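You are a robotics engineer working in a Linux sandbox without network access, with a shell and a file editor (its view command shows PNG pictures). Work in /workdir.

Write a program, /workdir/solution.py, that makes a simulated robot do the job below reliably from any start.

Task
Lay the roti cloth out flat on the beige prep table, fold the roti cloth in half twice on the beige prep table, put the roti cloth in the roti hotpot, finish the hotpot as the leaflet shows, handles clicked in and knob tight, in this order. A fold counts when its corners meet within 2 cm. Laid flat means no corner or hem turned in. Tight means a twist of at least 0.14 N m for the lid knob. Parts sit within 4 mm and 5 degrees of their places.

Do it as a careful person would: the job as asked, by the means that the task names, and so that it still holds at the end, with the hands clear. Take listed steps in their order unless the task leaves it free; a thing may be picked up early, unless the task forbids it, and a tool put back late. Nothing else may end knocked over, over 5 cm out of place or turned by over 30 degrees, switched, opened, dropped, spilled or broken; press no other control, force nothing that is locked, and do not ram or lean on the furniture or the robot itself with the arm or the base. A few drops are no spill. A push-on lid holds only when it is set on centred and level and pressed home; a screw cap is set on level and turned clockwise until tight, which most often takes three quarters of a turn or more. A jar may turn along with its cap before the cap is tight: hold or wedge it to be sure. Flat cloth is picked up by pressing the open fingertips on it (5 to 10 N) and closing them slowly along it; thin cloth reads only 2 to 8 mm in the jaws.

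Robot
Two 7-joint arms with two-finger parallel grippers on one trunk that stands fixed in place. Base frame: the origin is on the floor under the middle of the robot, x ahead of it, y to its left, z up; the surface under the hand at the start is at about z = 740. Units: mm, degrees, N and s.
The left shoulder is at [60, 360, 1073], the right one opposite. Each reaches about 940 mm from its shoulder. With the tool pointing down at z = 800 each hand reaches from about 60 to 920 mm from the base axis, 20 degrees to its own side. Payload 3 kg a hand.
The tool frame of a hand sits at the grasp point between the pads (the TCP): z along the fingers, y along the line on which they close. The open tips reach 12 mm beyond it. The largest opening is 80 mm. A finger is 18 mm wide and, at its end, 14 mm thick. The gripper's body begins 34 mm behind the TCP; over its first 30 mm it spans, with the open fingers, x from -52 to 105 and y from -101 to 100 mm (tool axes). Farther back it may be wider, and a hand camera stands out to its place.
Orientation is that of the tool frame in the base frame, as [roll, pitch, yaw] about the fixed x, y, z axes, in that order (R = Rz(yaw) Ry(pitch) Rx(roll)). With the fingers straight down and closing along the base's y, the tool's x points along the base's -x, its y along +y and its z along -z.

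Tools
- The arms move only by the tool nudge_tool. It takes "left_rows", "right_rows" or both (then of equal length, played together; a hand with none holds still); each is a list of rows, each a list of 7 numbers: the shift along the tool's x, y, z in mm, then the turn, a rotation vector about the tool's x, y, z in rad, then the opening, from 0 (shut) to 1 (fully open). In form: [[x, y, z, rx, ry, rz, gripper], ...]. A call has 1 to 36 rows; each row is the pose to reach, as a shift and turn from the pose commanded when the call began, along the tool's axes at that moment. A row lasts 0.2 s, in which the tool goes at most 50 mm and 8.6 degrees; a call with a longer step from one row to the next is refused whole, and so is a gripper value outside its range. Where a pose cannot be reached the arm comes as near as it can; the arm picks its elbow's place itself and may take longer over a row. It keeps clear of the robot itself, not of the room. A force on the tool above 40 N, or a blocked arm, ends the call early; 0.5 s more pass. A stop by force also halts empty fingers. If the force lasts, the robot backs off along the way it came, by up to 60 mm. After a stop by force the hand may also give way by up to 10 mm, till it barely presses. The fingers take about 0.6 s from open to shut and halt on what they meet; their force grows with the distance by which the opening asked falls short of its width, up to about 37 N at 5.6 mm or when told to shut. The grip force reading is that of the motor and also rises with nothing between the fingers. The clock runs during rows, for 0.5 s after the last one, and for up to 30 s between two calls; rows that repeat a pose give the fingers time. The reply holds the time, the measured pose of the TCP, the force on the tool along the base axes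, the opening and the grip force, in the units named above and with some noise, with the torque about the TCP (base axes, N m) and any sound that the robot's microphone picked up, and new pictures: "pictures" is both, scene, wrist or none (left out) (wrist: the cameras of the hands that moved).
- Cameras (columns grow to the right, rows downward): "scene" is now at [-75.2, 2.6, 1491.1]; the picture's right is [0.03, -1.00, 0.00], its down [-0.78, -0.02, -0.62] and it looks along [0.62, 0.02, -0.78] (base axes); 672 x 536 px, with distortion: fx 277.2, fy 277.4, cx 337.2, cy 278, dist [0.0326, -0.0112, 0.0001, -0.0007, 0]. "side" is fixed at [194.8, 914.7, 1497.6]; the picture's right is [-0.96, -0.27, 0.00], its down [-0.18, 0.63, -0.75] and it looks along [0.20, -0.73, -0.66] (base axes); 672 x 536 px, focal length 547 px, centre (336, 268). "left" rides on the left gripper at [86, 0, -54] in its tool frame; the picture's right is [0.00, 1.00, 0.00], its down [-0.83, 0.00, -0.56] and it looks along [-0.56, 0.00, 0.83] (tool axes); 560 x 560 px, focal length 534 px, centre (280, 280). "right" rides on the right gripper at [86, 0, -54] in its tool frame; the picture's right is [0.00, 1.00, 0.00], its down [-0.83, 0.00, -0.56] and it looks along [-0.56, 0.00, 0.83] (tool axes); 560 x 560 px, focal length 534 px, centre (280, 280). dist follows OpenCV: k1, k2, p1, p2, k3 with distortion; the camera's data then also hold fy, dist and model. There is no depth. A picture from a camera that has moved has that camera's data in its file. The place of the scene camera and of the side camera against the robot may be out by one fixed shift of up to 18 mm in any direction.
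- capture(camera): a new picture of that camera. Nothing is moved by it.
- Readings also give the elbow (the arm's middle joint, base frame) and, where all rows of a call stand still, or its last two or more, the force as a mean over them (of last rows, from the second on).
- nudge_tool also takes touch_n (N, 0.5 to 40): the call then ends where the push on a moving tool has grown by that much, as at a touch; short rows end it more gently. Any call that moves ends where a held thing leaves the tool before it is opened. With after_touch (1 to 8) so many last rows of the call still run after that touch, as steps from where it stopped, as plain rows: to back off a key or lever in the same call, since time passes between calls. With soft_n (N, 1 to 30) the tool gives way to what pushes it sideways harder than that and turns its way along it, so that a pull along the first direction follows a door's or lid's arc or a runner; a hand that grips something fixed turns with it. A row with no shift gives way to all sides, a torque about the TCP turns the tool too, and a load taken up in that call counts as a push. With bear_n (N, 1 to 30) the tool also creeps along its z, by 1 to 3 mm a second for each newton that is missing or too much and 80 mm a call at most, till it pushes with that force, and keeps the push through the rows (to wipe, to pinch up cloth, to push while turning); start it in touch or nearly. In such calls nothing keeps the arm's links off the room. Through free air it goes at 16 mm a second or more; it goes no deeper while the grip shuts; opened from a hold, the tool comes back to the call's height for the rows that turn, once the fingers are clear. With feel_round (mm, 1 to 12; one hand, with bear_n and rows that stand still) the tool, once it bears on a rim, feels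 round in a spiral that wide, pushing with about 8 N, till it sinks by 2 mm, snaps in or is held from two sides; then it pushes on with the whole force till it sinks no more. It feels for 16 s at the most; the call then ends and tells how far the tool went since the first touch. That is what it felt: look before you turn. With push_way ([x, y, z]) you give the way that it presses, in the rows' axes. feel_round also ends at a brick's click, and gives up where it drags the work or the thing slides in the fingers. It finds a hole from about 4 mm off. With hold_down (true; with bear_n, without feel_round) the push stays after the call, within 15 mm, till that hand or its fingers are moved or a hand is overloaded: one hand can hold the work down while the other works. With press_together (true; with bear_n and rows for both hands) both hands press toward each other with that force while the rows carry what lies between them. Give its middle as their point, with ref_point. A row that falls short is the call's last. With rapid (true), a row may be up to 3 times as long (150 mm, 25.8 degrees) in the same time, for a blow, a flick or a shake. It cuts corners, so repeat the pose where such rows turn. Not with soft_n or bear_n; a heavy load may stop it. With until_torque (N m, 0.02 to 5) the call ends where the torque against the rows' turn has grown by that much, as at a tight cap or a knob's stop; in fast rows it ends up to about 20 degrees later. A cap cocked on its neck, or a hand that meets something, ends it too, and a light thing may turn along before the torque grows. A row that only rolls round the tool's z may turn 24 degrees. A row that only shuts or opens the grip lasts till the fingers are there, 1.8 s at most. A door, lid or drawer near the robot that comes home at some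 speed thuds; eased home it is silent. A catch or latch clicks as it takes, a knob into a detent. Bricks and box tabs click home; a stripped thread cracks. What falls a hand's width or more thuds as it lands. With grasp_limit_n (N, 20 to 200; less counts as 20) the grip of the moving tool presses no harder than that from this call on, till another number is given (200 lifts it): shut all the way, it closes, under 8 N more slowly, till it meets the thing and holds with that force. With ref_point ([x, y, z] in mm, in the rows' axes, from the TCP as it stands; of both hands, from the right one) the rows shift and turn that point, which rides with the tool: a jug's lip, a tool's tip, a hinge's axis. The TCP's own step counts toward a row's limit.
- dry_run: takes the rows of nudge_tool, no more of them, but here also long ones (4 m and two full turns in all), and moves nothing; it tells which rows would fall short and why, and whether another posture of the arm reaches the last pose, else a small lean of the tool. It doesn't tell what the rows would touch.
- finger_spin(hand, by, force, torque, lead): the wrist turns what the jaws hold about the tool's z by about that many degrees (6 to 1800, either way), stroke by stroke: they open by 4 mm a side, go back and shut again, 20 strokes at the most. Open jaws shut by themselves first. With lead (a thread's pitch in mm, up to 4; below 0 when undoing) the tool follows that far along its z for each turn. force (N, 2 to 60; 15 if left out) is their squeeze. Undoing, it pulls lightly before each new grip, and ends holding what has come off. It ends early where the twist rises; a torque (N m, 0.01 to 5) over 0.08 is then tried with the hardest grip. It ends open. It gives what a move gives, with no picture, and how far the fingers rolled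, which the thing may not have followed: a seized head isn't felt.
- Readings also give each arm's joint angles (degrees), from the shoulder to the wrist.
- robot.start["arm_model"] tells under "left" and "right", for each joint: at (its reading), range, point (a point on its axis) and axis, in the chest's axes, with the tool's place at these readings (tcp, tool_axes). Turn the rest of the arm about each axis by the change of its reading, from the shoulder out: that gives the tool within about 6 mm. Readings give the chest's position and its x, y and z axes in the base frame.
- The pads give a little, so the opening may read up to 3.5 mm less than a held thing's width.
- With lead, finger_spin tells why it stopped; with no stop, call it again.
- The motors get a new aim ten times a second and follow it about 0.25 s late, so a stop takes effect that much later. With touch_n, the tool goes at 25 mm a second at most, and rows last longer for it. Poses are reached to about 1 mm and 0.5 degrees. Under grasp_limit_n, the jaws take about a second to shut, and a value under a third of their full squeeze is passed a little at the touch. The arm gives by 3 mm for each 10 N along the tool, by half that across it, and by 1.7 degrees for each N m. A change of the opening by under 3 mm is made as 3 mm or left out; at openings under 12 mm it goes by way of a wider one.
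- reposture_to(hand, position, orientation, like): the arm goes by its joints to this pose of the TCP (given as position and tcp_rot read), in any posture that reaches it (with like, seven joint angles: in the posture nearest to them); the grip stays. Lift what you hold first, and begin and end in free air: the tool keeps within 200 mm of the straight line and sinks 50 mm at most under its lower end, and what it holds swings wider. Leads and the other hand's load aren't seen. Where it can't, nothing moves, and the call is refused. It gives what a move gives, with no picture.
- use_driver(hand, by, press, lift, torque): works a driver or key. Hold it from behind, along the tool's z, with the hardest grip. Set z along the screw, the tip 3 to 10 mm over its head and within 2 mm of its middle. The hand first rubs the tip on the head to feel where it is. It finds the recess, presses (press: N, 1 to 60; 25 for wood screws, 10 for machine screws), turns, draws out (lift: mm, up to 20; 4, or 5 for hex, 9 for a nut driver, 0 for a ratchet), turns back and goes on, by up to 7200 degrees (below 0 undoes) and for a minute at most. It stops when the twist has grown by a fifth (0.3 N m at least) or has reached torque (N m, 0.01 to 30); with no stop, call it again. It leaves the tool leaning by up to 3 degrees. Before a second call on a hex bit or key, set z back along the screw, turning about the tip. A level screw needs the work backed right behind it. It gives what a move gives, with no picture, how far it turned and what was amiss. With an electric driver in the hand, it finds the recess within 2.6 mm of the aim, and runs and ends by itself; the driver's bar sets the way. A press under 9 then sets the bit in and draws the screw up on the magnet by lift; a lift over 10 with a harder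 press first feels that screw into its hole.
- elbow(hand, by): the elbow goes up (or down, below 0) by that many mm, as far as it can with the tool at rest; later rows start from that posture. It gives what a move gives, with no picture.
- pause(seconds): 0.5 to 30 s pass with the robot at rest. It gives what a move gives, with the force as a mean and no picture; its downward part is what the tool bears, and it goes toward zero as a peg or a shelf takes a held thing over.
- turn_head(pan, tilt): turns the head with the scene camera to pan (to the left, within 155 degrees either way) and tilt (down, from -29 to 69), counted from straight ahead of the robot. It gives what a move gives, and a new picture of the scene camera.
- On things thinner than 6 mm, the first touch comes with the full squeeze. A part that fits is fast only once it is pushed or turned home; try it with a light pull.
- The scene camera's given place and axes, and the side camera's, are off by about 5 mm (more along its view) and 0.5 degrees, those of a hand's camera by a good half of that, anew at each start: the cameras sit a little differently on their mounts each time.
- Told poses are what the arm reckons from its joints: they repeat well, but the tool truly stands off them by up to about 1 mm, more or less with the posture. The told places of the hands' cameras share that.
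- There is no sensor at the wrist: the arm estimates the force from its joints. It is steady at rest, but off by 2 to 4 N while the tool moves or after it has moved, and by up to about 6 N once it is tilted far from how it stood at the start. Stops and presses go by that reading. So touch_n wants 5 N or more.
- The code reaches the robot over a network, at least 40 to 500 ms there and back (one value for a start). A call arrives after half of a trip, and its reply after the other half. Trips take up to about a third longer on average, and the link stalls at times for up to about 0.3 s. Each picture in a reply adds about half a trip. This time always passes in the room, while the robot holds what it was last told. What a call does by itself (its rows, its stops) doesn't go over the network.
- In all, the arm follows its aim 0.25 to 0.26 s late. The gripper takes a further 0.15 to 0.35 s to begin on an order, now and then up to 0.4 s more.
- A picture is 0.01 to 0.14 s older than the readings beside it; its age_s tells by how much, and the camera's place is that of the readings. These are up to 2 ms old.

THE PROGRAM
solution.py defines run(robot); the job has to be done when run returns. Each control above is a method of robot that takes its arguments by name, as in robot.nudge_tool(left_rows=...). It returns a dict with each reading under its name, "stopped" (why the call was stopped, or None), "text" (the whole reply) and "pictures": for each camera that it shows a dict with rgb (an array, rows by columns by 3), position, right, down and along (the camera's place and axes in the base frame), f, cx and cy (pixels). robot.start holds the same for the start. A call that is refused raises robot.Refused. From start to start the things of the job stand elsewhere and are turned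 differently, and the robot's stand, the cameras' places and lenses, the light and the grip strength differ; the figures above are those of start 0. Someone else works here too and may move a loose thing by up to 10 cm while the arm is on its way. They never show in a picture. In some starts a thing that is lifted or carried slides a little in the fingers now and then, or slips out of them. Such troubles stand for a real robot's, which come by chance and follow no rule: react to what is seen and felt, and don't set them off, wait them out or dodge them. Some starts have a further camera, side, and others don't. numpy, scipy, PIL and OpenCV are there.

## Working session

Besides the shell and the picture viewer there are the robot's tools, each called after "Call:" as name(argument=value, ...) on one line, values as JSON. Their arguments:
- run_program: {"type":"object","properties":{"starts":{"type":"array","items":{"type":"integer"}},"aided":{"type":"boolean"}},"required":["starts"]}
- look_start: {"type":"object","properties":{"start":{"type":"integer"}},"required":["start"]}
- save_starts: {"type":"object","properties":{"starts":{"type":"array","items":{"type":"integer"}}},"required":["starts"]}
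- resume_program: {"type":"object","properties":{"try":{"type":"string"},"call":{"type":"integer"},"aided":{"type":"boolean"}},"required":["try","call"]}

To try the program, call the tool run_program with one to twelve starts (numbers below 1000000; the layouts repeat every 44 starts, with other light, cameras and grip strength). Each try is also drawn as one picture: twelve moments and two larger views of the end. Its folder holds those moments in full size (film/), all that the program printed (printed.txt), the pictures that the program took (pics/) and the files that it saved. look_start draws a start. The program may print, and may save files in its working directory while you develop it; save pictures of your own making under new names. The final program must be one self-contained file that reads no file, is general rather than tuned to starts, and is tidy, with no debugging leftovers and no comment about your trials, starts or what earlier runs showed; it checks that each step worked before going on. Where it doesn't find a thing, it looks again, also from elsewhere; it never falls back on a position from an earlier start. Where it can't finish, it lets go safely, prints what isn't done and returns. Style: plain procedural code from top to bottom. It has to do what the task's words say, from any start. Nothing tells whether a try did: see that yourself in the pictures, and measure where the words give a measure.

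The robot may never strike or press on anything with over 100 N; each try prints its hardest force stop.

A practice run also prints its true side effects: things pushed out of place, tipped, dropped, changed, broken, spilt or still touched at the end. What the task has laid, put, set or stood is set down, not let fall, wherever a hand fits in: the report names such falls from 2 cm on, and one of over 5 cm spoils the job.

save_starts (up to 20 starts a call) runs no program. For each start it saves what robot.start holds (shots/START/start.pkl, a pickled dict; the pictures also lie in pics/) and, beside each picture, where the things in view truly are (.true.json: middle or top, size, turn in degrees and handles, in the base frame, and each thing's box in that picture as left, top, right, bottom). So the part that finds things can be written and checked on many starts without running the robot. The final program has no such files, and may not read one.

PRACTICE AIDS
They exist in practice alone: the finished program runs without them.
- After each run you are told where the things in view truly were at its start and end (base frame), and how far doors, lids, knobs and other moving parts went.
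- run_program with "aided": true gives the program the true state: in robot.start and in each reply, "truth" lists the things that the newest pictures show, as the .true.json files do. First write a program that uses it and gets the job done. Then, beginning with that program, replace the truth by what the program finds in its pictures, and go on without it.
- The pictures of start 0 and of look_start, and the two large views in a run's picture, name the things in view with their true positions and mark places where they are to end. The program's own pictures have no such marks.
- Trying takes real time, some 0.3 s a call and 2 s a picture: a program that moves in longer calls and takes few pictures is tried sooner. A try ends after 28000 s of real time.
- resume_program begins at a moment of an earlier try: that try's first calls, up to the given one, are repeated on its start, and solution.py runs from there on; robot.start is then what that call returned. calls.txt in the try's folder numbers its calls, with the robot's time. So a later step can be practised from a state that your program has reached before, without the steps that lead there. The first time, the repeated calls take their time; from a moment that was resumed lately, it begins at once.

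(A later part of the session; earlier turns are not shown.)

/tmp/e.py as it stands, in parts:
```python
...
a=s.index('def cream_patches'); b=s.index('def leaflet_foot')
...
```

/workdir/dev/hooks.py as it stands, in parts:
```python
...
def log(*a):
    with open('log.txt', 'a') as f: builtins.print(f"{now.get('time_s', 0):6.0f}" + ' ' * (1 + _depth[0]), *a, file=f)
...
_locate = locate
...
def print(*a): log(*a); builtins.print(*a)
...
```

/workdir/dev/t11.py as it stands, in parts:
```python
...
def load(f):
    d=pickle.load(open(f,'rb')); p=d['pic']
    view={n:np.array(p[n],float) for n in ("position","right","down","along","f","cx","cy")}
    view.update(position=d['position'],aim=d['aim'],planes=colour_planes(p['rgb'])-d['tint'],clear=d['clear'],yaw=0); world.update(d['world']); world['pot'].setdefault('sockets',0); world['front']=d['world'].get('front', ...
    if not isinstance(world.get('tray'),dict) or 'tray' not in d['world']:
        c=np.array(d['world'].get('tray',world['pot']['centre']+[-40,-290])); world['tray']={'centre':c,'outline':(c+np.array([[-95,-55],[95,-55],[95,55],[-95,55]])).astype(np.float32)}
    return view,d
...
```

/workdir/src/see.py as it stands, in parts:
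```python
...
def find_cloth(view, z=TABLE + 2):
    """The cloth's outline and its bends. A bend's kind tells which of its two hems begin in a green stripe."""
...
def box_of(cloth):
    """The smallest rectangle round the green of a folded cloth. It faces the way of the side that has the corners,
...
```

```bash
cd /workdir; for s in 36 64 120; do echo "== $s"; cat runs/098_start$s/printed.txt | head -12; grep -n "nan" runs/098_start$s/log.txt | cut -c1-200 | head; done; echo; grep -v "feel_down\|press_down\|-> [0-9]" runs/098_start120/log.txt | cut -c1-170 | head -150
```

```text
== 36
numpy/_core/fromnumeric.py:3860: RuntimeWarning: Mean of empty slice.
  return _methods._mean(a, axis=axis, dtype=dtype,
numpy/_core/_methods.py:144: RuntimeWarning: invalid value encountered in scalar divide
  ret = ret.dtype.type(ret / rcount)
The cloth lies folded in the hotpot, and the hotpot is finished.
== 64
numpy/_core/fromnumeric.py:3860: RuntimeWarning: Mean of empty slice.
  return _methods._mean(a, axis=axis, dtype=dtype,
numpy/_core/_methods.py:144: RuntimeWarning: invalid value encountered in scalar divide
  ret = ret.dtype.type(ret / rcount)
The cloth lies folded in the hotpot, and the hotpot is finished.
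== 120
numpy/_core/fromnumeric.py:3860: RuntimeWarning: Mean of empty slice.
  return _methods._mean(a, axis=axis, dtype=dtype,
numpy/_core/_methods.py:144: RuntimeWarning: invalid value encountered in scalar divide
  ret = ret.dtype.type(ret / rcount)
The cloth lies folded in the hotpot, and the hotpot is finished.

    11  #2 table's corner {centre:[394.7,668.7]} []
    11  calibrate left _ [454.7,608.7] 740 (call 5)
    22   -> [394.6,668] gaps 80.1 80.1
    30  #6 hotpot {centre:[666.2,-51.2] sockets:3.8 radius:127.6} ('err', '[-0.8,-0.2]', -86.0)
    32  fold_once (call 15)
    32   spread (call 15)
    34    #8 cloth a=0.26 [707,170] W99 P65 box [103.7,251.1,10] ('[[602,154,741],[646,206,741],[821,233,741],[778,165,762]]', 0.29, 786.0) (call 17)
    50    slide [762,175,-60] [577,510,-60] gap 80 
    54    #10 cloth a=0.32 [522,481] W100 P56 box [115.7,270.6,29.6] ('[[448,402,741],[424,456,741],[649,554,741],[593,498,762]]', 0.34, 782.0) (call 25)
    79    slide [607,521,30] [587,302,-90] gap 28 
    82    #12 cloth a=0.55 [594,444] W83 P100 D98 P54 box [234.2,282.1,-114] ('[[491,580,741],[716,507,741],[601,255,741],[597,341,766]]', 0.56, 772.0) (call 34)
   106    slide [656,472,7] [615,314,-90] gap 80 
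   109    #14 cloth a=0.97 [600,439] P100 D100 P100 W100 box [277.9,273.7,-211.9] ('[[786,484,741],[644,250,741],[419,397,741],[556,627,741]]', 0.99, 748.0) (call 43)
   109    diag -9.7
   128    slide [574,432,-167] [595,409,-90] gap 80 
   131    #16 cloth a=0.97 [596,439] P100 D100 P100 W76 box [273.7,273.6,-137.6] ('[[607,632,741],[788,436,741],[592,250,741],[408,449,741]]', 0.99, 748.0) (call 52)
   158    slide [601,465,80] [594,416,-90] gap 80 
   162    #18 cloth a=0.98 [592,448] D100 P100 W100 P100 box [277.3,275.9,-303.4] ('[[633,256,741],[406,411,741],[553,641,741],[776,491,741]]', 1.0, 747.0) (call 62)
   162    diag -14.7
   180    slide [560,441,-168] [595,409,-90] gap 80 
   184    #20 cloth a=0.98 [593,446] D100 P100 W100 P94 box [274.8,275.5,-225.2] ('[[788,447,741],[593,254,741],[401,454,741],[597,639,741]]', 1.0, 746.0) (call 71)
   184    diag -7.2
   184    -> [[585.5,259],[786.2,447.4],[594.4,636],[401.9,453]] gaps 80.1 80.1
   184   square_up (call 71)
   196    slide [553,404,-90] [480,384,-134] gap 80 
   196    -> True gaps 80.1 80.1
   196   spread (call 77)
   198    #22 cloth a=0.99 [540,390] D100 P100 W100 P100 box [275.4,274.7,-267.3] ('[[686,262,741],[412,248,741],[401,524,741],[667,534,741]]', 1.0, 750.0) (call 79)
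   198    diag -2.2
   198    -> [[409.9,250.1],[683.6,261.7],[665.2,533.2],[401.3,521.3]] gaps 80.1 80.1
   198   pinch {right:[545.9,273.8,756,92.8,-10,0] left:[534.3,507.2,755,-87.2,0,0]} (call 79)
   222    -> True gaps 5.5 2.1
   222   let_cloth_go (call 82)
   233   -> False gaps 50.2 49.7
   233  fold_once (call 87)
   233   spread (call 87)
   238    #24 cloth a=0.97 [541,392] D100 P100 W100 P100 box [278.5,272.1,0.4] ('[[682,261,741],[408,258,741],[412,532,741],[670,534,741]]', 0.99, 752.0) (call 91)
   258    slide [562,374,-30] [589,410,-90] gap 80 
   262    #26 cloth a=0.98 [589,442] P100 W100 P100 D100 box [275.5,273.8,-52.6] ('[[563,251,741],[403,474,741],[619,636,741],[779,423,741]]', 1.0, 749.0) (call 100)
   262    diag 9.7
   283    slide [618,439,-8] [595,413,-90] gap 80 
   286    #28 cloth a=0.97 [594,446] P98 W100 P100 D100 box [274.3,271.7,-133.5] ('[[404,446,741],[590,640,741],[788,455,741],[604,257,741]]', 1.0, 750.0) (call 109)
   286    diag 2
   286    -> [[403.7,445],[604.5,258.4],[783.6,454.3],[590,636.1]] gaps 80.1 49.7
   286   square_up (call 109)
   298    slide [554,405,-90] [540,329,-47] gap 80 
   298    -> True gaps 80.1 49.7
   298   spread (call 115)
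   302    #30 cloth a=0.95 [549,385] P100 W100 P100 D100 box [272.4,276.3,-96.9] ('[[402,264,741],[436,538,741],[706,497,741],[675,249,741]]', 0.97, 756.0) (call 117)
   325    slide [521,392,-20] [597,383,90] gap 80 
   333    #32 cloth a=0.98 [596,419] D100 P100 W100 P100 box [274.8,276.1,11.3] ('[[757,312,741],[486,261,741],[440,529,741],[700,581,741]]', 0.99, 748.0) (call 127)
   333    diag 0.5
   333    -> [[483.6,262.3],[756.2,311.4],[698.4,579.7],[440.6,528]] gaps 80.1 49.7
   333   square_up (call 127)
   344    slide [552,379,-90] [501,346,-101] gap 80 
   344    -> True gaps 80.1 49.7
   344   spread (call 133)
   347    #34 cloth a=0.99 [554,377] D100 P100 W100 P100 box [275,274,0] ('[[691,242,741],[416,241,741],[423,517,741],[688,516,741]]', 1.0, 747.0) (call 135)
   347    diag 1.7
   347    -> [[415.6,243.2],[690.4,241],[686.4,514.8],[423.5,514.1]] gaps 80.1 49.7
   347   pinch {right:[553.1,260,756,89.6,-10,0] left:[554.8,494.4,755,-90.4,0,0]} (call 135)
   360    -> True gaps 2.1 2.1
   368   let_cloth_go (call 140)
   378   fold_is_true (call 145)
   381    #35 cloth a=0.49 [491,333] D100 P100 W100 P100 box [279.5,137.6,-0.5] ('[[559,194,741],[553,208,741],[513,483,741],[557,470,741]]', 0.52, 759.0) (call 147)
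   381    -> True gaps 80.1 49.9
   381   -> True gaps 80.1 49.9
   381  fold_again (call 147)
   381   push_over_edge 275 (call 147)
   383    #36 cloth a=0.50 [491,333] D100 P100 W100 P100 box [278.8,137.6,-0.5] ('[[559,194,741],[553,208,741],[513,483,741],[557,470,741]]', 0.52, 759.0) (call 149)
   395    slide [492,409,-90] [490,628,-90] gap 80 
   397    #38 cloth a=0.47 [491,546] D100 P100 box [272.1,138.5,0.5] ('[[560,414,741],[554,428,741],[509,697,726],[554,689,736]]', 0.51, 757.0) (call 157)
   397    -> [[491.1,415.5],0.5] gaps 80.1 49.9
   397   scoop 509.4 (call 157)
   418   fold_is_true (call 163)
   423    #39 cloth a=0.25 [491,483] P91 D87 P99 box [142.7,139,-1.2] ('[[560,412,741],[555,428,741],[512,412,752],[554,412,742]]', 0.27, 774.0) (call 165)
   450    slide [529,523,50] [591,289,-90] gap 28 
   456    #42 cloth a=0.25 [592,341] D95 P94 D97 box [145.2,139.5,-142.1] ('[[496,356,741],[509,346,741],[525,373,744],[499,359,742]]', 0.28, 772.0) (call 176)
   476    slide [599,303,-80] [594,302,-90] gap 52 
   482    #45 cloth a=0.26 [594,342] D96 P91 D95 box [146.4,139.7,-151.4] ('[[501,373,741],[514,362,741],[533,384,743],[505,375,742]]', 0.28, 771.0) (call 187)
   482    shake_out (call 187)
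   482     pinch {left:[546.3,358.6,755,-106.5,0,0]} 46 (call 187)
   497      -> True gaps 2.3 49.9
   509     let_cloth_go (call 192)
   515    -> False gaps 50.2 49.9
   515   -> False gaps 50.2 49.9
   515  fold_once (call 196)
   515   spread (call 196)
   523    #47 cloth a=0.44 [581,383] P100 P100 D61 W85 box [137.3,265.9,-107.4] ('[[641,380,741],[664,501,741],[589,263,742],[603,246,741]]', 0.45, 769.0) (call 200)
   539    slide [593,409,-100] [603,412,-90] gap 80 
   545    #50 cloth a=0.45 [595,386] P100 P100 D68 W84 box [139.5,266.7,-96.5] ('[[655,392,741],[659,518,741],[627,267,742],[644,255,741]]', 0.46, 768.0) (call 210)
   568    slide [562,394,-7] [591,289,90] gap 80 
   578    #53 cloth a=0.45 [594,325] W87 P100 P100 D66 box [139.1,264,0.9] ('[[579,390,741],[456,369,741],[717,375,742],[717,394,742]]', 0.46, 770.0) (call 221)
   603    slide [592,358,-90] [596,292,90] gap 80 
   614    #56 cloth a=0.45 [595,326] P100 D67 W81 P100 box [139.7,266.1,175.7] ('[[608,261,741],[732,273,741],[469,289,742],[467,271,742]]', 0.47, 769.0) (call 232)
   614    shake_out (call 232)
   614     pinch {left:[695.5,304.9,755,45.7,0,0]} 46 (call 232)
   633      -> True gaps 1.8 49.9
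   646     let_cloth_go (call 237)
   656    #57 cloth a=0.41 [607,412] D54 D57 P80 W100 box [228.7,185.3,156.6] ('[[690,472,741],[625,323,740],[527,506,741],[622,519,741]]', 0.41, 777.0) (call 243)
   677    slide [560,407,-171] [592,285,-90] gap 80 
   681    reposture left [61.1,-37.6,-54.8,137.9,-68.6,59.9,-97.4] [-21.4,-21.3,16.8,143,-26.5,32,-123.5]
   686    #60 cloth a=0.91 [615,406] D100 P100 W99 box [278.7,268.4,179.6] ('[[758,537,741],[686,355,741],[491,270,741],[494,533,741]]', 0.91, 757.0) (call 255)
   711    slide [539,479,-40] [587,320,90] gap 80 
   718    #62 cloth a=0.98 [592,442] P100 W99 P100 D100 box [276.8,277.5,309.2] ('[[404,462,741],[612,632,741],[779,424,741],[576,253,741]]', 1.0, 748.0) (call 264)
   718    diag 6
   718    -> [[575.7,252.4],[775.8,424.3],[610,630.5],[404.1,461.2]] gaps 80.1 49.9
   718   square_up (call 264)
   730    slide [550,399,-90] [480,382,-129] gap 80 
   730    -> True gaps 80.1 49.9
   730   spread (call 270)
   733    #64 cloth a=0.98 [540,390] W99 P100 D100 P100 box [275.3,277.2,271.7] ('[[404,521,741],[670,529,741],[678,263,741],[414,250,741]]', 0.99, 748.0) (call 272)
   733    diag 3.2
   733    -> [[412.7,250.9],[674.7,263.2],[667.5,529.4],[403,520.6]] gaps 80.1 49.9
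   733   pinch {right:[543.1,274.9,756,91.8,-10,0] left:[535.9,505,755,-88.2,0,0]} (call 272)
   756    -> True gaps 5.2 2.1
   756   let_cloth_go (call 275)
   767   -> False gaps 49.4 49.9
   767  fold_once (call 280)
   767   spread (call 280)
   772    #66 cloth a=0.98 [538,391] W99 P100 D97 P99 box [276.8,275,2] ('[[397,518,741],[667,530,741],[677,266,741],[415,250,741]]', 0.99, 748.0) (call 284)
   772    diag -1.6
   772    -> [[413.7,250.5],[674.7,266.3],[664.8,529.8],[392.7,516.7]] gaps 79.6 49.9
   772   pinch {right:[543.2,276.3,756,93.3,-10,0] left:[529.9,503.2,755,-86.7,0,0]} (call 284)
   785    -> True gaps 2.1 2.1
   793   let_cloth_go (call 289)
   803   fold_is_true (call 294)
   806    #67 cloth a=0.50 [491,325] W100 P100 D94 P100 box [278,138.7,-0.2] ('[[552,462,741],[557,460,741],[556,192,742],[553,189,742]]', 0.51, 756.0) (call 296)
   806    -> True gaps 80.1 50.2
   806   -> True gaps 80.1 50.2
   806  fold_again (call 296)
   806   push_over_edge 275 (call 296)
   808    #68 cloth a=0.50 [490,325] W100 P100 D98 P100 box [279,138,0] ('[[552,462,741],[557,460,741],[556,192,742],[553,189,742]]', 0.51, 756.0) (call 298)
   820    slide [491,402,-90] [491,628,-90] gap 80 
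   823    #70 cloth a=0.49 [490,547] W100 D84 P100 box [272.3,138.7,-0.3] ('[[553,682,728],[557,684,733],[556,417,742],[553,414,742]]', 0.51, 752.0) (call 306)
   823    -> [[489.8,413.7],-0.3] gaps 80.1 50.2
   823   scoop 511.8 (call 306)
   843   fold_is_true (call 312)
   849    #71 cloth a=0.25 [490,481] D93 P84 W100 P98 box [138.6,137.6,-0.9] ('[[555,416,746],[556,413,746],[555,419,741],[554,416,741]]', 0.26, 754.0) (call 314)
   849    -> True gaps 79.8 50.2
   849   -> True gaps 79.8 50.2
   849  stow (call 314)
   854   #72 hotpot {centre:[665.9,-51.4] sockets:3.8 radius:127.4} ('err', '[-1.1,-0.4]', -86.0)
   854   push_over_edge 133.5 (call 316)
   858    #73 cloth a=0.25 [490,481] D93 P74 W100 P96 box [138.9,137.5,-1] ('[[555,416,746],[556,413,746],[555,419,741],[554,416,741]]', 0.26, 754.0) (call 318)
   873    slide [490,481,-135] [490,481,46] gap 80 
   879    reposture left [130,38.7,-134.8,145,-6.9,51.7,-106.8] [-24,-28.7,22.3,143.9,-26.9,56.7,-91.1]
   885    #75 cloth a=0.25 [487,479] W100 P99 D84 P88 box [138,137,180] ('[[423,544,746],[423,547,745],[424,542,741],[425,545,741]]', 0.27, 752.0) (call 327)
   896    slide [487,481,-90] [487,628,-90] gap 80 
   898    #77 cloth a=0.24 [486,622] W100 D89 P89 box [138.7,138.2,180.7] ('[[422,689,742],[422,693,740],[423,687,737],[426,689,736]]', 0.26, 752.0) (call 335)
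```

```bash
cd /workdir; cat dev/t11.py; ls runs/098_start36 | head -50; grep -v "feel_down\|press_down\|-> [0-9]" runs/098_start120/log.txt | cut -c1-170 | tail -n +151
```

```text
import sys; sys.path.insert(0,'/workdir/dev')
import pickle,glob,re
src=''.join(open(f'/workdir/src/{n}.py').read() for n in ('head','arm','see','cloth','pot')); exec(src)
def load(f):
    d=pickle.load(open(f,'rb')); p=d['pic']
    view={n:np.array(p[n],float) for n in ("position","right","down","along","f","cx","cy")}
    view.update(position=d['position'],aim=d['aim'],planes=colour_planes(p['rgb'])-d['tint'],clear=d['clear'],yaw=0); world.update(d['world']); world['pot'].setdefault('sockets',0); world['front']=d['world'].get('front',245)
    if not isinstance(world.get('tray'),dict) or 'tray' not in d['world']:
        c=np.array(d['world'].get('tray',world['pot']['centre']+[-40,-290])); world['tray']={'centre':c,'outline':(c+np.array([[-95,-55],[95,-55],[95,55],[-95,55]])).astype(np.float32)}
    return view,d
def things(d,name): return [t for t in d['truth'] or [] if t['name']==name and 'centre' in t]
001_survey.pkl
002_locate.pkl
003_g.pkl
004_g.pkl
005_locate.pkl
006_locate.pkl
007_run.pkl
008_locate.pkl
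009_slide.pkl
010_locate.pkl
011_slide.pkl
012_locate.pkl
013_slide.pkl
014_locate.pkl
015_locate.pkl
016_locate.pkl
017_slide.pkl
018_locate.pkl
019_locate.pkl
020_locate.pkl
021_locate.pkl
022_slide.pkl
023_locate.pkl
024_slide.pkl
025_locate.pkl
026_fold_and_stow.pkl
027_locate.pkl
028_check_right_camera.pkl
029_locate.pkl
030_locate.pkl
031_g.pkl
032_g.pkl
033_locate.pkl
034_locate.pkl
035_locate.pkl
036_locate.pkl
037_locate.pkl
038_locate.pkl
039_locate.pkl
040_locate.pkl
041_locate.pkl
042_locate.pkl
043_locate.pkl
044_fit_part.pkl
045_locate.pkl
046_take.pkl
047_locate.pkl
048_seat_lid.pkl
049_locate.pkl
050_locate.pkl
   898    -> [[487.7,555.6],0.7] gaps 79.8 50.2
   898   scoop 472 (call 335)
   918   potglance {centre:[666.5,-52.5] sockets:4.5 radius:126.6} {centre:[665.9,-51.4] sockets:3.8 radius:127.4}
   936   reposture left [-34.5,36.2,80.6,107.4,-62,42.6,-136.8] [12.3,10.1,22.8,112.2,-15.3,24.7,-163.6]
   939   #79 cloth a=0.21 [662,-55] D65 D50 box [134.5,134.7,179.4] ('[[601,4,757],[602,8,757],[604,8,755],[605,10,755]]', 0.27, 767.0) (call 346)
   939   -> True gaps 79.6 50.2
   945  fit_handles (call 347)
   950   #81 handle tray {centre:[599.1,-324.9]} ('err', '[-2.9,-1.9]', -83.0)
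   952   #82 knob {centre:[540.1,-331.3] top:774 kind:knob heading:0} ('err', '[-1.9,-1.3]', -83.0)
   952   calibrate right _ [540.1,-331.3] 776 (call 353)
   964    -> [541.4,-330.9] gaps 79.6 80.1
   969   #85 hotpot {centre:[666.2,-51.6] sockets:4.2 radius:127.5} ('err', '[-0.8,-0.6]', -86.0)
   969   take handle (call 359)
   973    #87 handle {centre:[589.5,-324.7] top:807 kind:handle heading:96.9} ('err', '[-0.5,0.3]', -83.0)
   973    close_on [589.5,-324.7,801,96.9,0,0] [[6],36,0,[8,20],[0],0] (call 363)
   982     -> True gaps 79.6 11.4
   982    -> [589.9,-324.6,801.3,96.8,0,-0.1] gaps 79.6 11.4
   982   carry handle [517.6,-62.6,837,94.2,0,0] (call 367)
   988    -> True gaps 79.6 11.4
   991    !! heard: snap (call 372)
  1004   #88 hotpot {centre:[636.6,-63.4] sockets:4.8 radius:127.4} ('err', '[-1.4,-0.4]', -86.0)
  1004   take handle (call 377)
  1009    #90 handle {centre:[652.6,-317.1] top:807 kind:handle heading:97.1} ('err', '[-0.4,-0.1]', -83.0)
  1009    close_on [652.6,-317.1,801,97.1,0,0] [[6],36,0,[8,20],[0],0] (call 381)
  1018     -> True gaps 79.6 11.4
  1018    -> [652.7,-316.7,801.1,96.8,-0.2,-0] gaps 79.6 11.4
  1018   carry handle [785.1,-51,837,94.8,0,0] (call 385)
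  1018    !! stopped in row 5 (right hand): the held thing left the tool; the commanded pose is now the measured one (call 386)
  1021    -> False gaps 79.6 0.0
  1029   #91 hotpot {centre:[636.8,-63.3] sockets:4.8 radius:127.4} ('err', '[-1.2,-0.3]', -86.0)
  1029   take handle (call 391)
  1032    #92 handle {centre:[653.6,-317.5] top:807 kind:handle heading:97.2} ('err', '[-0.4,-0.5]', -83.0)
  1032    close_on [653.6,-317.5,801,97.2,0,0] [[6],36,0,[8,20],[0],0] (call 393)
  1040     -> True gaps 79.6 11.4
  1040    -> [652.7,-317.8,800.7,97,0,0.1] gaps 79.6 11.4
  1040   carry handle [785.3,-51,837,94.8,0,0] (call 397)
  1047    -> True gaps 79.6 11.4
  1052    !! heard: snap (call 402)
  1058   MOVE SHORT {'right': ('[785.3,-50.3,889.1,94.7,-0.2,0.1]', '[787.2,-50.2,905.5,94.7,-0.2,-0.3]', '[19.6,59.6,6.6,52.4,-5.8,68.3,-69.5]')}
  1058  fit_lid (call 404)
  1062   #93 lid {kind:lid centre:[583.4,-628.4] top:775.3 heading:0} ('err', '[-1.6,-0.4]', 45.0)
  1066   take lid (call 408)
  1070    #95 lid {kind:lid centre:[583.9,-627.9] top:775.3 heading:0} ('err', '[-1.1,0.1]', 45.0)
  1072    close_on [583.6,-628.9,779.1,-0,-0.2,0.5] [[-3],25,0,[2.8,9],[0,30,-30,60,-60,90],0] (call 412)
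  1084     -> True gaps 79.6 5.2
  1084    -> [583.9,-629,779.5,-0.1,-0.4,0.5] gaps 79.6 5.2
  1084   carry lid [637.6,-62.2,842,72.3,0,0] (call 416)
  1093    -> True gaps 79.6 5.2
  1109   #97 lid {kind:lid centre:[637.6,-62.3] top:839.5 heading:0} ('err', '[-0.4,-1.3]', 118.0)
  1111  fit_knob (call 427)
  1113   #99 lid {kind:lid centre:[637.4,-62.3] top:839.6 heading:0} ('err', '[-0.6,-1.3]', 118.0)
  1113   take knob (call 429)
  1116    #100 knob {centre:[541.6,-330.9] top:774 kind:knob heading:0} ('err', '[-0.4,-0.9]', -83.0)
  1116    close_on [541.6,-330.9,768.5,0,0,0] [[5.5],54,0,[27,38],[0,30,-30,60,-60,90],0] (call 431)
  1127     -> True gaps 79.6 34.6
  1127    -> [541.8,-331.4,768.3,-0.3,0.2,-0.3] gaps 79.6 34.6
  1127   carry knob [637.4,-62.3,857,72.3,0,0] (call 435)
  1134    -> True gaps 79.6 34.6
  1153   felt 0.135 z 855.5 yaw 183 ('nob', '[639,-61,847]', -34.0, 0) ('lid', '[639,-61,821]', 118.0, 0) ('pot', '[639,-62,775]', -85.0, 0)
  1164   felt 0.135 z 854.7 yaw -71 ('nob', '[639,-61,847]', 71.0, 0) ('lid', '[639,-61,821]', 118.0, 0) ('pot', '[639,-62,775]', -85.0, 0)
  1184   felt 0.135 z 853.9 yaw -47 ('nob', '[639,-61,846]', 178.0, 0) ('lid', '[639,-61,821]', 118.0, 0) ('pot', '[639,-62,775]', -85.0, 0)
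  1203   felt 0.025 z 855.1 yaw -47 ('nob', '[639,-61,845]', -76.0, 0) ('lid', '[639,-61,821]', 118.0, 0) ('pot', '[639,-62,775]', -85.0, 0)
  1224   felt 0.11 z 854.4 yaw -47 ('nob', '[639,-62,845]', 30.0, 0) ('lid', '[639,-62,821]', 117.0, 0) ('pot', '[639,-62,775]', -85.0, 0)
  1233   !! stopped in row 4 (right hand): the torque grew by the amount asked; the commanded pose is now the measured one (call 490)
  1241   felt 0.6 z 852.8 yaw 141 ('nob', '[641,-60,845]', -21.0, 0) ('lid', '[641,-60,821]', 107.0, 0) ('pot', '[639,-61,775]', -85.0, 0)
  1248  The cloth lies folded in the hotpot, and the hotpot is finished.
  1248  END cpu 52 {left:[-0.4,0.9,0.7] right:[0.6,1.4,0.1]}
```

```bash
cd /workdir; cat dev/d.sh; sh dev/d.sh 098_start59 | cut -c1-200; cat dev/ed.py
```

```text
for r in "$@"; do echo == $r; sed -n '/fit_handles/,$p' /workdir/runs/$r/log.txt | grep -A1 'DROP\|close_on\|feel_down\|lay_clear\|GiveUp\|finished\|!!\|SHORT\|Error\|fit_\|kind:[fa]' | grep -v '^--\|torque grew\|snap (\|thud (\|hotpot\|felt\|press_d\|take \|File' | sed 's/ gaps [0-9.]*/ g/; s/centre://; s/kind://; s/(.err., /e/; s/; the commanded.*one//; s/(call \([0-9]*\))/c\1/; s/\.[0-9]\([],} ]\)/\1/g' | awk '/feel_down/{printf "%s", " fd"; sub(/.*feel_down/,""); printf "%s",$1; next} /->/{sub(/.*->/," >"); printf "%s",$0; next} {sub(/^ +/,""); gsub(/  +/," "); printf "\n%s",substr($0,1,120)}' | sed 's, \[\[[^c]*\] c, c,' | cut -c1-190; echo; done
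== 098_start59

272 fit_handles c101
276 #30 handle tray {[416,-384]} e'[0,0]', -81.0)
298 close_on [467,-376,801,99,0,0] c117 fd[467,-376,801,99,0,0] > 800 g 35.7 fd[339,-103,827,78,0,0] > 837 g 11.3 > 835 g 11.3
331 close_on [404,-386,801,99,0,0] c134 fd[404,-386,801,99,0,0] > 800 g 36.3 fd[631,-165,827,77,0,0] > 837 g 11.3 > 834 g 11.3
357 MOVE SHORT {'right': ('[631,-165,892,77,0,0]', '[633,-165,905,77,-0,-0]', '[28,23,-9,115,5,42,-62]')}
357 fit_lid c145
361 #40 lid {lid [391,-677] top:776 heading:0} e'[-0,-0]', -92.0)
371 close_on [392,-677,779,-0,-0,0] c153 fd[392,-677,779,-0,-0,0] > 779 g 25.2 fd[487,-134,832,72,0,0] > 842 g 5.0
407 fit_knob c168
409 #46 lid {lid [488,-134] top:840 heading:0} e'[0,0]', -19.0)
412 close_on [356,-394,768,0,15,0] c172 fd[356,-394,768,0,15,0] > 768 g 54.0
422 lay_clear knob {[356,-394] top:774 knob heading:0} [15,0] c176
422 carry knob [392,-677,790,90,15,0] c176 fd[392,-677,745,90,15,0] > 764 g 34.4
439 close_on [393,-676,763,-0,0,0] c185 fd[393,-676,763,-0,0,0] > 764 g 54.0 fd[488,-134,848,72,0,0] > 869 g 33.6
593 END cpu 19 {left:[-2,-1,0] right:[0,-0,1]}

def sub(f,a,b):
    f='/workdir/src/'+f+'.py' if '/' not in f else f
    s=open(f).read(); assert s.count(a)==1,(f,s.count(a),a); open(f,'w').write(s.replace(a,b))
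def func(f,name,new):
    import re
    f='/workdir/src/'+f+'.py'; s=open(f).read()
    m=re.search(r'^def '+name+r'\(.*?(?=^def |^# -----|\Z)',s,re.S|re.M); assert m,name
    open(f,'w').write(s[:m.start()]+(new.strip('\n')+'\n\n\n' if new else '')+s[m.end():])
```

```bash
cd /workdir; sed -n '/fit_knob/,$p' runs/098_start59/log.txt | cut -c1-200 | tail -32; grep -h "felt" runs/098_start*/log.txt | awk '{print}' | cut -c1-160 | head -0; for r in runs/098_start*; do echo $r $(grep felt $r/log.txt | awk '{print $3}' | tr '\n' ' ') " pot: " $(grep felt $r/log.txt | sed "s/.*'pot', '[^']*', //; s/,.*//" | tr '\n' ' '); done
```

```text
   412    close_on [356.4,-394.4,768.5,0,15,0] [[5.5],54,0,[27,38],[0,30,-30,60,-60,90],0] (call 172)
   418     feel_down [356.4,-394.4,768.5,0,15,0] (call 174)
   420      -> 768.2 gaps 79.4 54.0
   422     -> True gaps 79.4 34.2
   422    lay_clear knob {centre:[356.4,-394.4] top:774 kind:knob heading:0} [15,0] (call 176)
   422     carry knob [392,-677.6,790,90,15,0] (call 176)
   429      -> True gaps 79.4 34.4
   431     feel_down [392,-677.6,745,90,15,0] (call 180)
   434      -> 764.5 gaps 79.4 34.4
   439    #48 knob {centre:[393.3,-676.1] top:769 kind:knob heading:0} ('err', '[1.3,0.9]', 10.0)
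   439    close_on [393.3,-676.1,763.5,-0,0,0] [[5.5],54,0,[27,38],[0,30,-30,60,-60,90],0] (call 185)
   445     feel_down [393.3,-676.1,763.5,-0,0,0] (call 187)
   447      -> 764 gaps 79.4 54.0
   449     -> True gaps 79.4 34.2
   449    -> [393.3,-675.7,763.9,0.1,-0.1,-0.1] gaps 79.4 34.2
   449   carry knob [488.1,-134.3,857,72.8,0,0] (call 189)
   459    -> True gaps 79.4 33.6
   459   feel_down [488.1,-134.3,848,72.8,0,0] (call 192)
   460    -> 869.1 gaps 79.4 33.6
   460   press_down 8 (call 193)
   463    -> 869 gaps 79.4 33.6
   463   press_down 8 (call 194)
   480    -> 868.4 gaps 79.4 33.6
   494   felt 0.24 z 855.3 yaw 184 ('nob', '[491,-132,847]', 64.0, 0) ('lid', '[491,-132,821]', -12.0, 0) ('pot', '[490,-134,775]', 77.0, 0)
   505   felt 0.27 z 854.3 yaw -70 ('nob', '[487,-131,847]', 170.0, 0) ('lid', '[487,-131,821]', -13.0, 0) ('pot', '[489,-133,775]', 77.0, 0)
   525   felt 0.322 z 855.4 yaw -47 ('nob', '[489,-133,846]', -85.0, 0) ('lid', '[489,-133,821]', -13.0, 0) ('pot', '[489,-133,775]', 77.0, 0)
   548   felt 0.215 z 854.7 yaw -47 ('nob', '[489,-133,845]', 21.0, 0) ('lid', '[489,-133,821]', -13.0, 0) ('pot', '[489,-133,775]', 77.0, 0)
   569   felt 0.16 z 854.3 yaw -47 ('nob', '[490,-134,845]', 126.0, 0) ('lid', '[490,-134,821]', -13.0, 0) ('pot', '[489,-133,775]', 77.0, 0)
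   578   !! stopped in row 4 (right hand): the torque grew by the amount asked; the commanded pose is now the measured one (call 245)
   586   felt 0.75 z 853.5 yaw 143 ('nob', '[491,-132,845]', 75.0, 0) ('lid', '[491,-132,821]', -33.0, 0) ('pot', '[489,-133,775]', 63.0, 0)
   593  The cloth lies folded in the hotpot, and the hotpot is finished.
   593  END cpu 19 {left:[-2.3,-1.5,0.1] right:[0,-0.7,1]}
runs/098_start104 -0.09 -0.022 0.038 -0.058 -0.11 0.445  pot:  144.0 144.0 144.0 144.0 144.0 144.0
runs/098_start120 0.135 0.135 0.135 0.025 0.11 0.6  pot:  -85.0 -85.0 -85.0 -85.0 -85.0 -85.0
runs/098_start36 0.062 0.07 -0.018 0.012 0.053 0.448  pot:  117.0 117.0 117.0 117.0 117.0 117.0
runs/098_start37 -0.008 0.025 -0.022 -0.0 -0.055 0.415  pot:  -120.0 -120.0 -120.0 -120.0 -120.0 -121.0
runs/098_start38 0.07 0.042 0.038 0.073 0.028 0.5  pot:  62.0 62.0 62.0 62.0 62.0 62.0
runs/098_start39 -0.123 -0.065 0.005 -0.128 -0.028 0.533  pot:  158.0 158.0 158.0 158.0 158.0 156.0
runs/098_start55 0.075 0.08 0.088 0.038 0.01 0.388  pot:  -82.0 -82.0 -82.0 -82.0 -82.0 -82.0
runs/098_start57 -0.19 -0.138 -0.18 -0.227 -0.24 0.232  pot:  -159.0 -159.0 -159.0 -159.0 -159.0 -159.0
runs/098_start58 0.173 0.165 -0.012 0.073 0.122 0.578  pot:  130.0 130.0 130.0 130.0 130.0 129.0
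runs/098_start59 0.24 0.27 0.322 0.215 0.16 0.75  pot:  77.0 77.0 77.0 77.0 77.0 63.0
runs/098_start61 0.06 0.115 0.04 0.175 0.057 0.705  pot:  -173.0 -173.0 -173.0 -173.0 -173.0 -174.0
runs/098_start64 0.018 0.005 -0.045 0.042 -0.058 0.525  pot:  112.0 112.0 112.0 112.0 112.0 111.0
```

```bash
cd /workdir; cat > dev/t50.py <<'E'
exec(open('/workdir/dev/t11.py').read())
import warnings
warnings.simplefilter('error')
for r in sys.argv[1:]:
    for f in sorted(glob.glob(f'/workdir/runs/{r}/0[0-2]*_locate.pkl'))[3:]:
        view,d=load(f)
        try:
            c=find_cloth(view)
        except Exception as e: print(f,'find',e); continue
        if c is None: continue
        try: box_of(c)
        except Exception as e: print(f,'box',e, round(c['area'],2))
E
python3 dev/t50.py 098_start36 098_start64
```

```text
/workdir/runs/098_start36/008_locate.pkl box Mean of empty slice. 0.34
/workdir/runs/098_start64/012_locate.pkl box Mean of empty slice. 0.46Exception ignored in: <_io.FileIO name='/workdir/runs/098_start36/008_locate.pkl' mode='rb' closefd=True>
Traceback (most recent call last):
  File "<string>", line 5, in load
ResourceWarning: unclosed file <_io.BufferedReader name='/workdir/runs/098_start36/008_locate.pkl'>
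Exception ignored in: <_io.FileIO name='/workdir/runs/098_start36/010_locate.pkl' mode='rb' closefd=True>
Traceback (most recent call last):
  File "<string>", line 5, in load
ResourceWarning: unclosed file <_io.BufferedReader name='/workdir/runs/098_start36/010_locate.pkl'>
Exception ignored in: <_io.FileIO name='/workdir/runs/098_start36/012_locate.pkl' mode='rb' closefd=True>
Traceback (most recent call last):
  File "<string>", line 5, in load
ResourceWarning: unclosed file <_io.BufferedReader name='/workdir/runs/098_start36/012_locate.pkl'>
Exception ignored in: <_io.FileIO name='/workdir/runs/098_start36/014_locate.pkl' mode='rb' closefd=True>
Traceback (most recent call last):
  File "<string>", line 5, in load
ResourceWarning: unclosed file <_io.BufferedReader name='/workdir/runs/098_start36/014_locate.pkl'>
Exception ignored in: <_io.FileIO name='/workdir/runs/098_start36/015_locate.pkl' mode='rb' closefd=True>
Traceback (most recent call last):
  File "<string>", line 5, in load
ResourceWarning: unclosed file <_io.BufferedReader name='/workdir/runs/098_start36/015_locate.pkl'>
Exception ignored in: <_io.FileIO name='/workdir/runs/098_start36/016_locate.pkl' mode='rb' closefd=True>
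Traceback (most recent call last):
  File "<string>", line 5, in load
ResourceWarning: unclosed file <_io.BufferedReader name='/workdir/runs/098_start36/016_locate.pkl'>
Exception ignored in: <_io.FileIO name='/workdir/runs/098_start36/018_locate.pkl' mode='rb' closefd=True>
Traceback (most recent call last):
  File "<string>", line 5, in load
ResourceWarning: unclosed file <_io.BufferedReader name='/workdir/runs/098_start36/018_locate.pkl'>
Exception ignored in: <_io.FileIO name='/workdir/runs/098_start36/019_locate.pkl' mode='rb' closefd=True>
Traceback (most recent call last):
  File "<string>", line 5, in load
ResourceWarning: unclosed file <_io.BufferedReader name='/workdir/runs/098_start36/019_locate.pkl'>
Exception ignored in: <_io.FileIO name='/workdir/runs/098_start36/020_locate.pkl' mode='rb' closefd=True>
Traceback (most recent call last):
  File "<string>", line 5, in load
ResourceWarning: unclosed file <_io.BufferedReader name='/workdir/runs/098_start36/020_locate.pkl'>
Exception ignored in: <_io.FileIO name='/workdir/runs/098_start36/021_locate.pkl' mode='rb' closefd=True>
Traceback (most recent call last):
  File "<string>", line 5, in load
ResourceWarning: unclosed file <_io.BufferedReader name='/workdir/runs/098_start36/021_locate.pkl'>
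Exception ignored in: <_io.FileIO name='/workdir/runs/098_start36/023_locate.pkl' mode='rb' closefd=True>
Traceback (most recent call last):
  File "<string>", line 5, in load
ResourceWarning: unclosed file <_io.BufferedReader name='/workdir/runs/098_start36/023_locate.pkl'>
Exception ignored in: <_io.FileIO name='/workdir/runs/098_start36/025_locate.pkl' mode='rb' closefd=True>
Traceback (most recent call last):
  File "<string>", line 5, in load
ResourceWarning: unclosed file <_io.BufferedReader name='/workdir/runs/098_start36/025_locate.pkl'>
Exception ignored in: <_io.FileIO name='/workdir/runs/098_start36/027_locate.pkl' mode='rb' closefd=True>
Traceback (most recent call last):
  File "<string>", line 5, in load
ResourceWarning: unclosed file <_io.BufferedReader name='/workdir/runs/098_start36/027_locate.pkl'>
Exception ignored in: <_io.FileIO name='/workdir/runs/098_start36/029_locate.pkl' mode='rb' closefd=True>
Traceback (most recent call last):
  File "<string>", line 5, in load
ResourceWarning: unclosed file <_io.BufferedReader name='/workdir/runs/098_start36/029_locate.pkl'>
Exception ignored in: <_io.FileIO name='/workdir/runs/098_start64/008_locate.pkl' mode='rb' closefd=True>
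Traceback (most recent call last):
  File "<string>", line 5, in load
ResourceWarning: unclosed file <_io.BufferedReader name='/workdir/runs/098_start64/008_locate.pkl'>
Exception ignored in: <_io.FileIO name='/workdir/runs/098_start64/010_locate.pkl' mode='rb' closefd=True>
Traceback (most recent call last):
  File "<string>", line 5, in load
ResourceWarning: unclosed file <_io.BufferedReader name='/workdir/runs/098_start64/010_locate.pkl'>
Exception ignored in: <_io.FileIO name='/workdir/runs/098_start64/012_locate.pkl' mode='rb' closefd=True>
Traceback (most recent call last):
  File "<string>", line 5, in load
ResourceWarning: unclosed file <_io.BufferedReader name='/workdir/runs/098_start64/012_locate.pkl'>
Exception ignored in: <_io.FileIO name='/workdir/runs/098_start64/014_locate.pkl' mode='rb' closefd=True>
Traceback (most recent call last):
  File "<string>", line 5, in load
ResourceWarning: unclosed file <_io.BufferedReader name='/workdir/runs/098_start64/014_locate.pkl'>
Exception ignored in: <_io.FileIO name='/workdir/runs/098_start64/016_locate.pkl' mode='rb' closefd=True>
Traceback (most recent call last):
  File "<string>", line 5, in load
ResourceWarning: unclosed file <_io.BufferedReader name='/workdir/runs/098_start64/016_locate.pkl'>
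Exception ignored in: <_io.FileIO name='/workdir/runs/098_start64/018_locate.pkl' mode='rb' closefd=True>
Traceback (most recent call last):
  File "<string>", line 5, in load
ResourceWarning: unclosed file <_io.BufferedReader name='/workdir/runs/098_start64/018_locate.pkl'>
Exception ignored in: <_io.FileIO name='/workdir/runs/098_start64/020_locate.pkl' mode='rb' closefd=True>
Traceback (most recent call last):
  File "<string>", line 5, in load
ResourceWarning: unclosed file <_io.BufferedReader name='/workdir/runs/098_start64/020_locate.pkl'>
Exception ignored in: <_io.FileIO name='/workdir/runs/098_start64/022_locate.pkl' mode='rb' closefd=True>
Traceback (most recent call last):
  File "<string>", line 5, in load
ResourceWarning: unclosed file <_io.BufferedReader name='/workdir/runs/098_start64/022_locate.pkl'>
Exception ignored in: <_io.FileIO name='/workdir/runs/098_start64/023_locate.pkl' mode='rb' closefd=True>
Traceback (most recent call last):
  File "<string>", line 5, in load
ResourceWarning: unclosed file <_io.BufferedReader name='/workdir/runs/098_start64/023_locate.pkl'>
Exception ignored in: <_io.FileIO name='/workdir/runs/098_start64/024_locate.pkl' mode='rb' closefd=True>
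Traceback (most recent call last):
  File "<string>", line 5, in load
ResourceWarning: unclosed file <_io.BufferedReader name='/workdir/runs/098_start64/024_locate.pkl'>
Exception ignored in: <_io.FileIO name='/workdir/runs/098_start64/026_locate.pkl' mode='rb' closefd=True>
Traceback (most recent call last):
  File "<string>", line 5, in load
ResourceWarning: unclosed file <_io.BufferedReader name='/workdir/runs/098_start64/026_locate.pkl'>
Exception ignored in: <_io.FileIO name='/workdir/runs/098_start64/027_locate.pkl' mode='rb' closefd=True>
Traceback (most recent call last):
  File "<string>", line 5, in load
ResourceWarning: unclosed file <_io.BufferedReader name='/workdir/runs/098_start64/027_locate.pkl'>
Exception ignored in: <_io.FileIO name='/workdir/runs/098_start64/028_locate.pkl' mode='rb' closefd=True>
Traceback (most recent call last):
  File "<string>", line 5, in load
ResourceWarning: unclosed file <_io.BufferedReader name='/workdir/runs/098_start64/028_locate.pkl'>
Exception ignored in: <_io.FileIO name='/workdir/runs/098_start64/029_locate.pkl' mode='rb' closefd=True>
Traceback (most recent call last):
  File "<string>", line 5, in load
ResourceWarning: unclosed file <_io.BufferedReader name='/workdir/runs/098_start64/029_locate.pkl'>
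```

```bash
cd /workdir; cat > dev/t51.py <<'E'
import re,glob,sys,numpy as np,ast
rows=[]
for f in sorted(glob.glob('/workdir/runs/*/log.txt')):
    n=int(f.split('/')[-2][:3])
    if n<int(sys.argv[1]): continue
    L=open(f).read().split('\n'); stage=None
    for i,l in enumerate(L):
        if re.search(r' fold_once \(',l): stage=1
        if re.search(r' fold_again \(',l): stage=2
        if 'fold_is_true (' in l:
            ind=len(l[6:])-len(l[6:].lstrip())
            views=[];res=None
            for m in L[i+1:]:
                if re.search(r'#\d+ cloth',m): views.append(m)
                if '->' in m and len(m[6:])-len(m[6:].lstrip())==ind+1: res='True' in m; break
            def corners(v):
                g=re.search(r"\('(\[\[.*?\]\])', ([\d.]+), ([\d.]+)",v)
                return (np.array(ast.literal_eval(g.group(1)),float),g.group(3)) if g else (None,None)
            if not views: continue
            c,top=corners(views[-1])
            if c is None: continue
            if stage==1:
                o=c[np.argsort(c[:,1])]; e=(np.linalg.norm(o[0,:2]-o[1,:2]),np.linalg.norm(o[2,:2]-o[3,:2]))
            else: e=(max(np.linalg.norm(a[:2]-b[:2]) for a in c for b in c),)
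            rows.append((f.split('/')[-2],stage,res,len(views),np.round(e),top,re.search(r'#\d+',views[-1]).group()))
for st in (1,2):
    R=[r for r in rows if r[1]==st]
    print('stage',st,'n',len(R),'true',sum(bool(r[2]) for r in R))
    print(' passed errs', sorted(int(max(r[4])) for r in R if r[2]))
    for r in R:
        if not r[2] or max(r[4])>15 or r[3]>1: print('  ',r)
E
python3 dev/t51.py 70
```

```text
stage 1 n 45 true 45
 passed errs [3, 4, 4, 4, 4, 4, 5, 5, 5, 5, 5, 6, 6, 6, 6, 6, 6, 6, 6, 6, 7, 7, 7, 8, 8, 8, 8, 9, 9, 9, 9, 9, 9, 10, 10, 10, 11, 12, 12, 13, 15, 18, 46, 270, 287]
   ('078_start1', 1, True, 2, array([264., 270.]), '751.0', '#22')
   ('078_start17', 1, True, 3, array([287., 260.]), '755.0', '#29')
   ('089_start28', 1, True, 2, array([11., 18.]), '753.0', '#23')
   ('098_start120', 1, True, 1, array([15., 46.]), '759.0', '#35')
stage 2 n 45 true 44
 passed errs [4, 4, 5, 5, 5, 5, 5, 6, 6, 6, 7, 7, 7, 7, 7, 7, 7, 8, 8, 8, 8, 8, 9, 9, 9, 9, 9, 9, 10, 10, 10, 11, 12, 12, 13, 15, 16, 17, 18, 19, 20, 22, 29, 35]
   ('078_start1', 2, True, 1, array([35.]), '767.0', '#28')
   ('078_start10', 2, True, 1, array([18.]), '764.0', '#21')
   ('078_start17', 2, True, 1, array([29.]), '764.0', '#35')
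   ('078_start2', 2, True, 1, array([20.]), '759.0', '#27')
   ('078_start22', 2, True, 1, array([22.]), '776.0', '#21')
   ('078_start24', 2, True, 3, array([16.]), '765.0', '#26')
   ('078_start9', 2, True, 1, array([17.]), '769.0', '#19')
   ('089_start28', 2, True, 1, array([19.]), '758.0', '#29')
   ('098_start120', 2, False, 3, array([34.]), '771.0', '#45')
```

```bash
cd /workdir; ls runs | cut -c1-3 | uniq -c | tail -32 | tr '\n' ' '; echo; grep -v "feel_down\|press_down\|-> [0-9]" runs/089_start28/log.txt | cut -c1-190 | sed -n '/pinch/,/stow/p' | head -40; cat > dev/t52.py <<'E'
exec(open('/workdir/dev/t11.py').read())
ims=[]
for a in sys.argv[1:]:
    r,n=a.split(':'); f=glob.glob(f'/workdir/runs/{r}/{int(n):03d}_*.pkl')[0]
    view,d=load(f); ims.append(d['pic']['rgb'][:,:,::-1])
while len(ims)%3: ims.append(ims[0]*0)
cv2.imwrite('/workdir/pics/t52.png',np.vstack([np.hstack(ims[i:i+3]) for i in range(0,len(ims),3)]))
E
python3 dev/t52.py 098_start120:34 098_start120:35 098_start120:39 089_start28:21 089_start28:23 089_start28:29
```

```text
      1 067       8 068       4 069       8 070       1 071      10 072       1 073       1 074       1 075       1 076       1 077      10 078      10 079       1 080       1 081       1 082       1 083       1 084       1 085       1 086       1 087       1 088      10 089       3 090       3 091       5 092       5 093       6 094       6 095       6 096       1 097      12 098 
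   136   pinch {right:[480.7,311.6,756,92.4,-10,0] left:[470.9,544.6,755,-87.6,0,0]} (call 61)
   151    -> True gaps 2.0 2.0
   159   let_cloth_go (call 66)
   168   fold_is_true (call 71)
   171    #20 cloth a=0.50 [449,369] W59 D96 P98 box [278.7,136.4,1.3] ('[[513,511,741],[515,500,743],[501,227,741],[519,241,742]]', 0.52, 755.0) (call 73)
   194    slide [481,368,1] [495,342,-90] gap 80 
   196    reposture left [-69.2,-53.6,58.9,144.8,18.6,50.9,-128.7] [-25.2,-28.2,20.8,144.1,-28.2,54.2,-93.6]
   201    #23 cloth a=0.50 [497,375] W59 D100 P90 box [280.1,138.8,-90.2] ('[[639,310,741],[628,308,743],[353,323,741],[366,311,741]]', 0.52, 753.0) (call 85)
   201    -> True gaps 79.6 50.3
   201   -> True gaps 79.6 50.3
   201  fold_again (call 85)
   201   push_over_edge 275 (call 85)
   203    #24 cloth a=0.50 [497,375] W60 D99 P93 box [280.1,139.7,-90.2] ('[[639,310,741],[628,308,743],[353,323,741],[366,311,741]]', 0.52, 753.0) (call 87)
   214    slide [497,375,-135] [497,375,-45] gap 80 
   218    #26 cloth a=0.50 [498,376] W60 D97 P90 box [281.4,137.1,-2.1] ('[[570,515,741],[571,505,743],[547,231,741],[560,243,742]]', 0.52, 753.0) (call 95)
   230    slide [500,448,-90] [493,678,-88] gap 80 
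   232    #28 cloth a=0.48 [493,601] D89 P90 box [271,137,0] ('[[560,743,724],[561,738,736],[548,464,741],[560,476,742]]', 0.51, 753.0) (call 103)
   232    -> [[493.8,465.6],0] gaps 79.6 50.3
   232   scoop 514.5 (call 103)
   253   fold_is_true (call 109)
   259    #29 cloth a=0.26 [495,533] D100 P100 W100 P93 box [140.7,139.3,0.6] ('[[563,464,743],[561,466,742],[548,465,742],[561,479,741]]', 0.27, 758.0) (call 111)
   259    -> True gaps 79.4 50.3
   259   -> True gaps 79.4 50.3
   259  stow (call 111)
```

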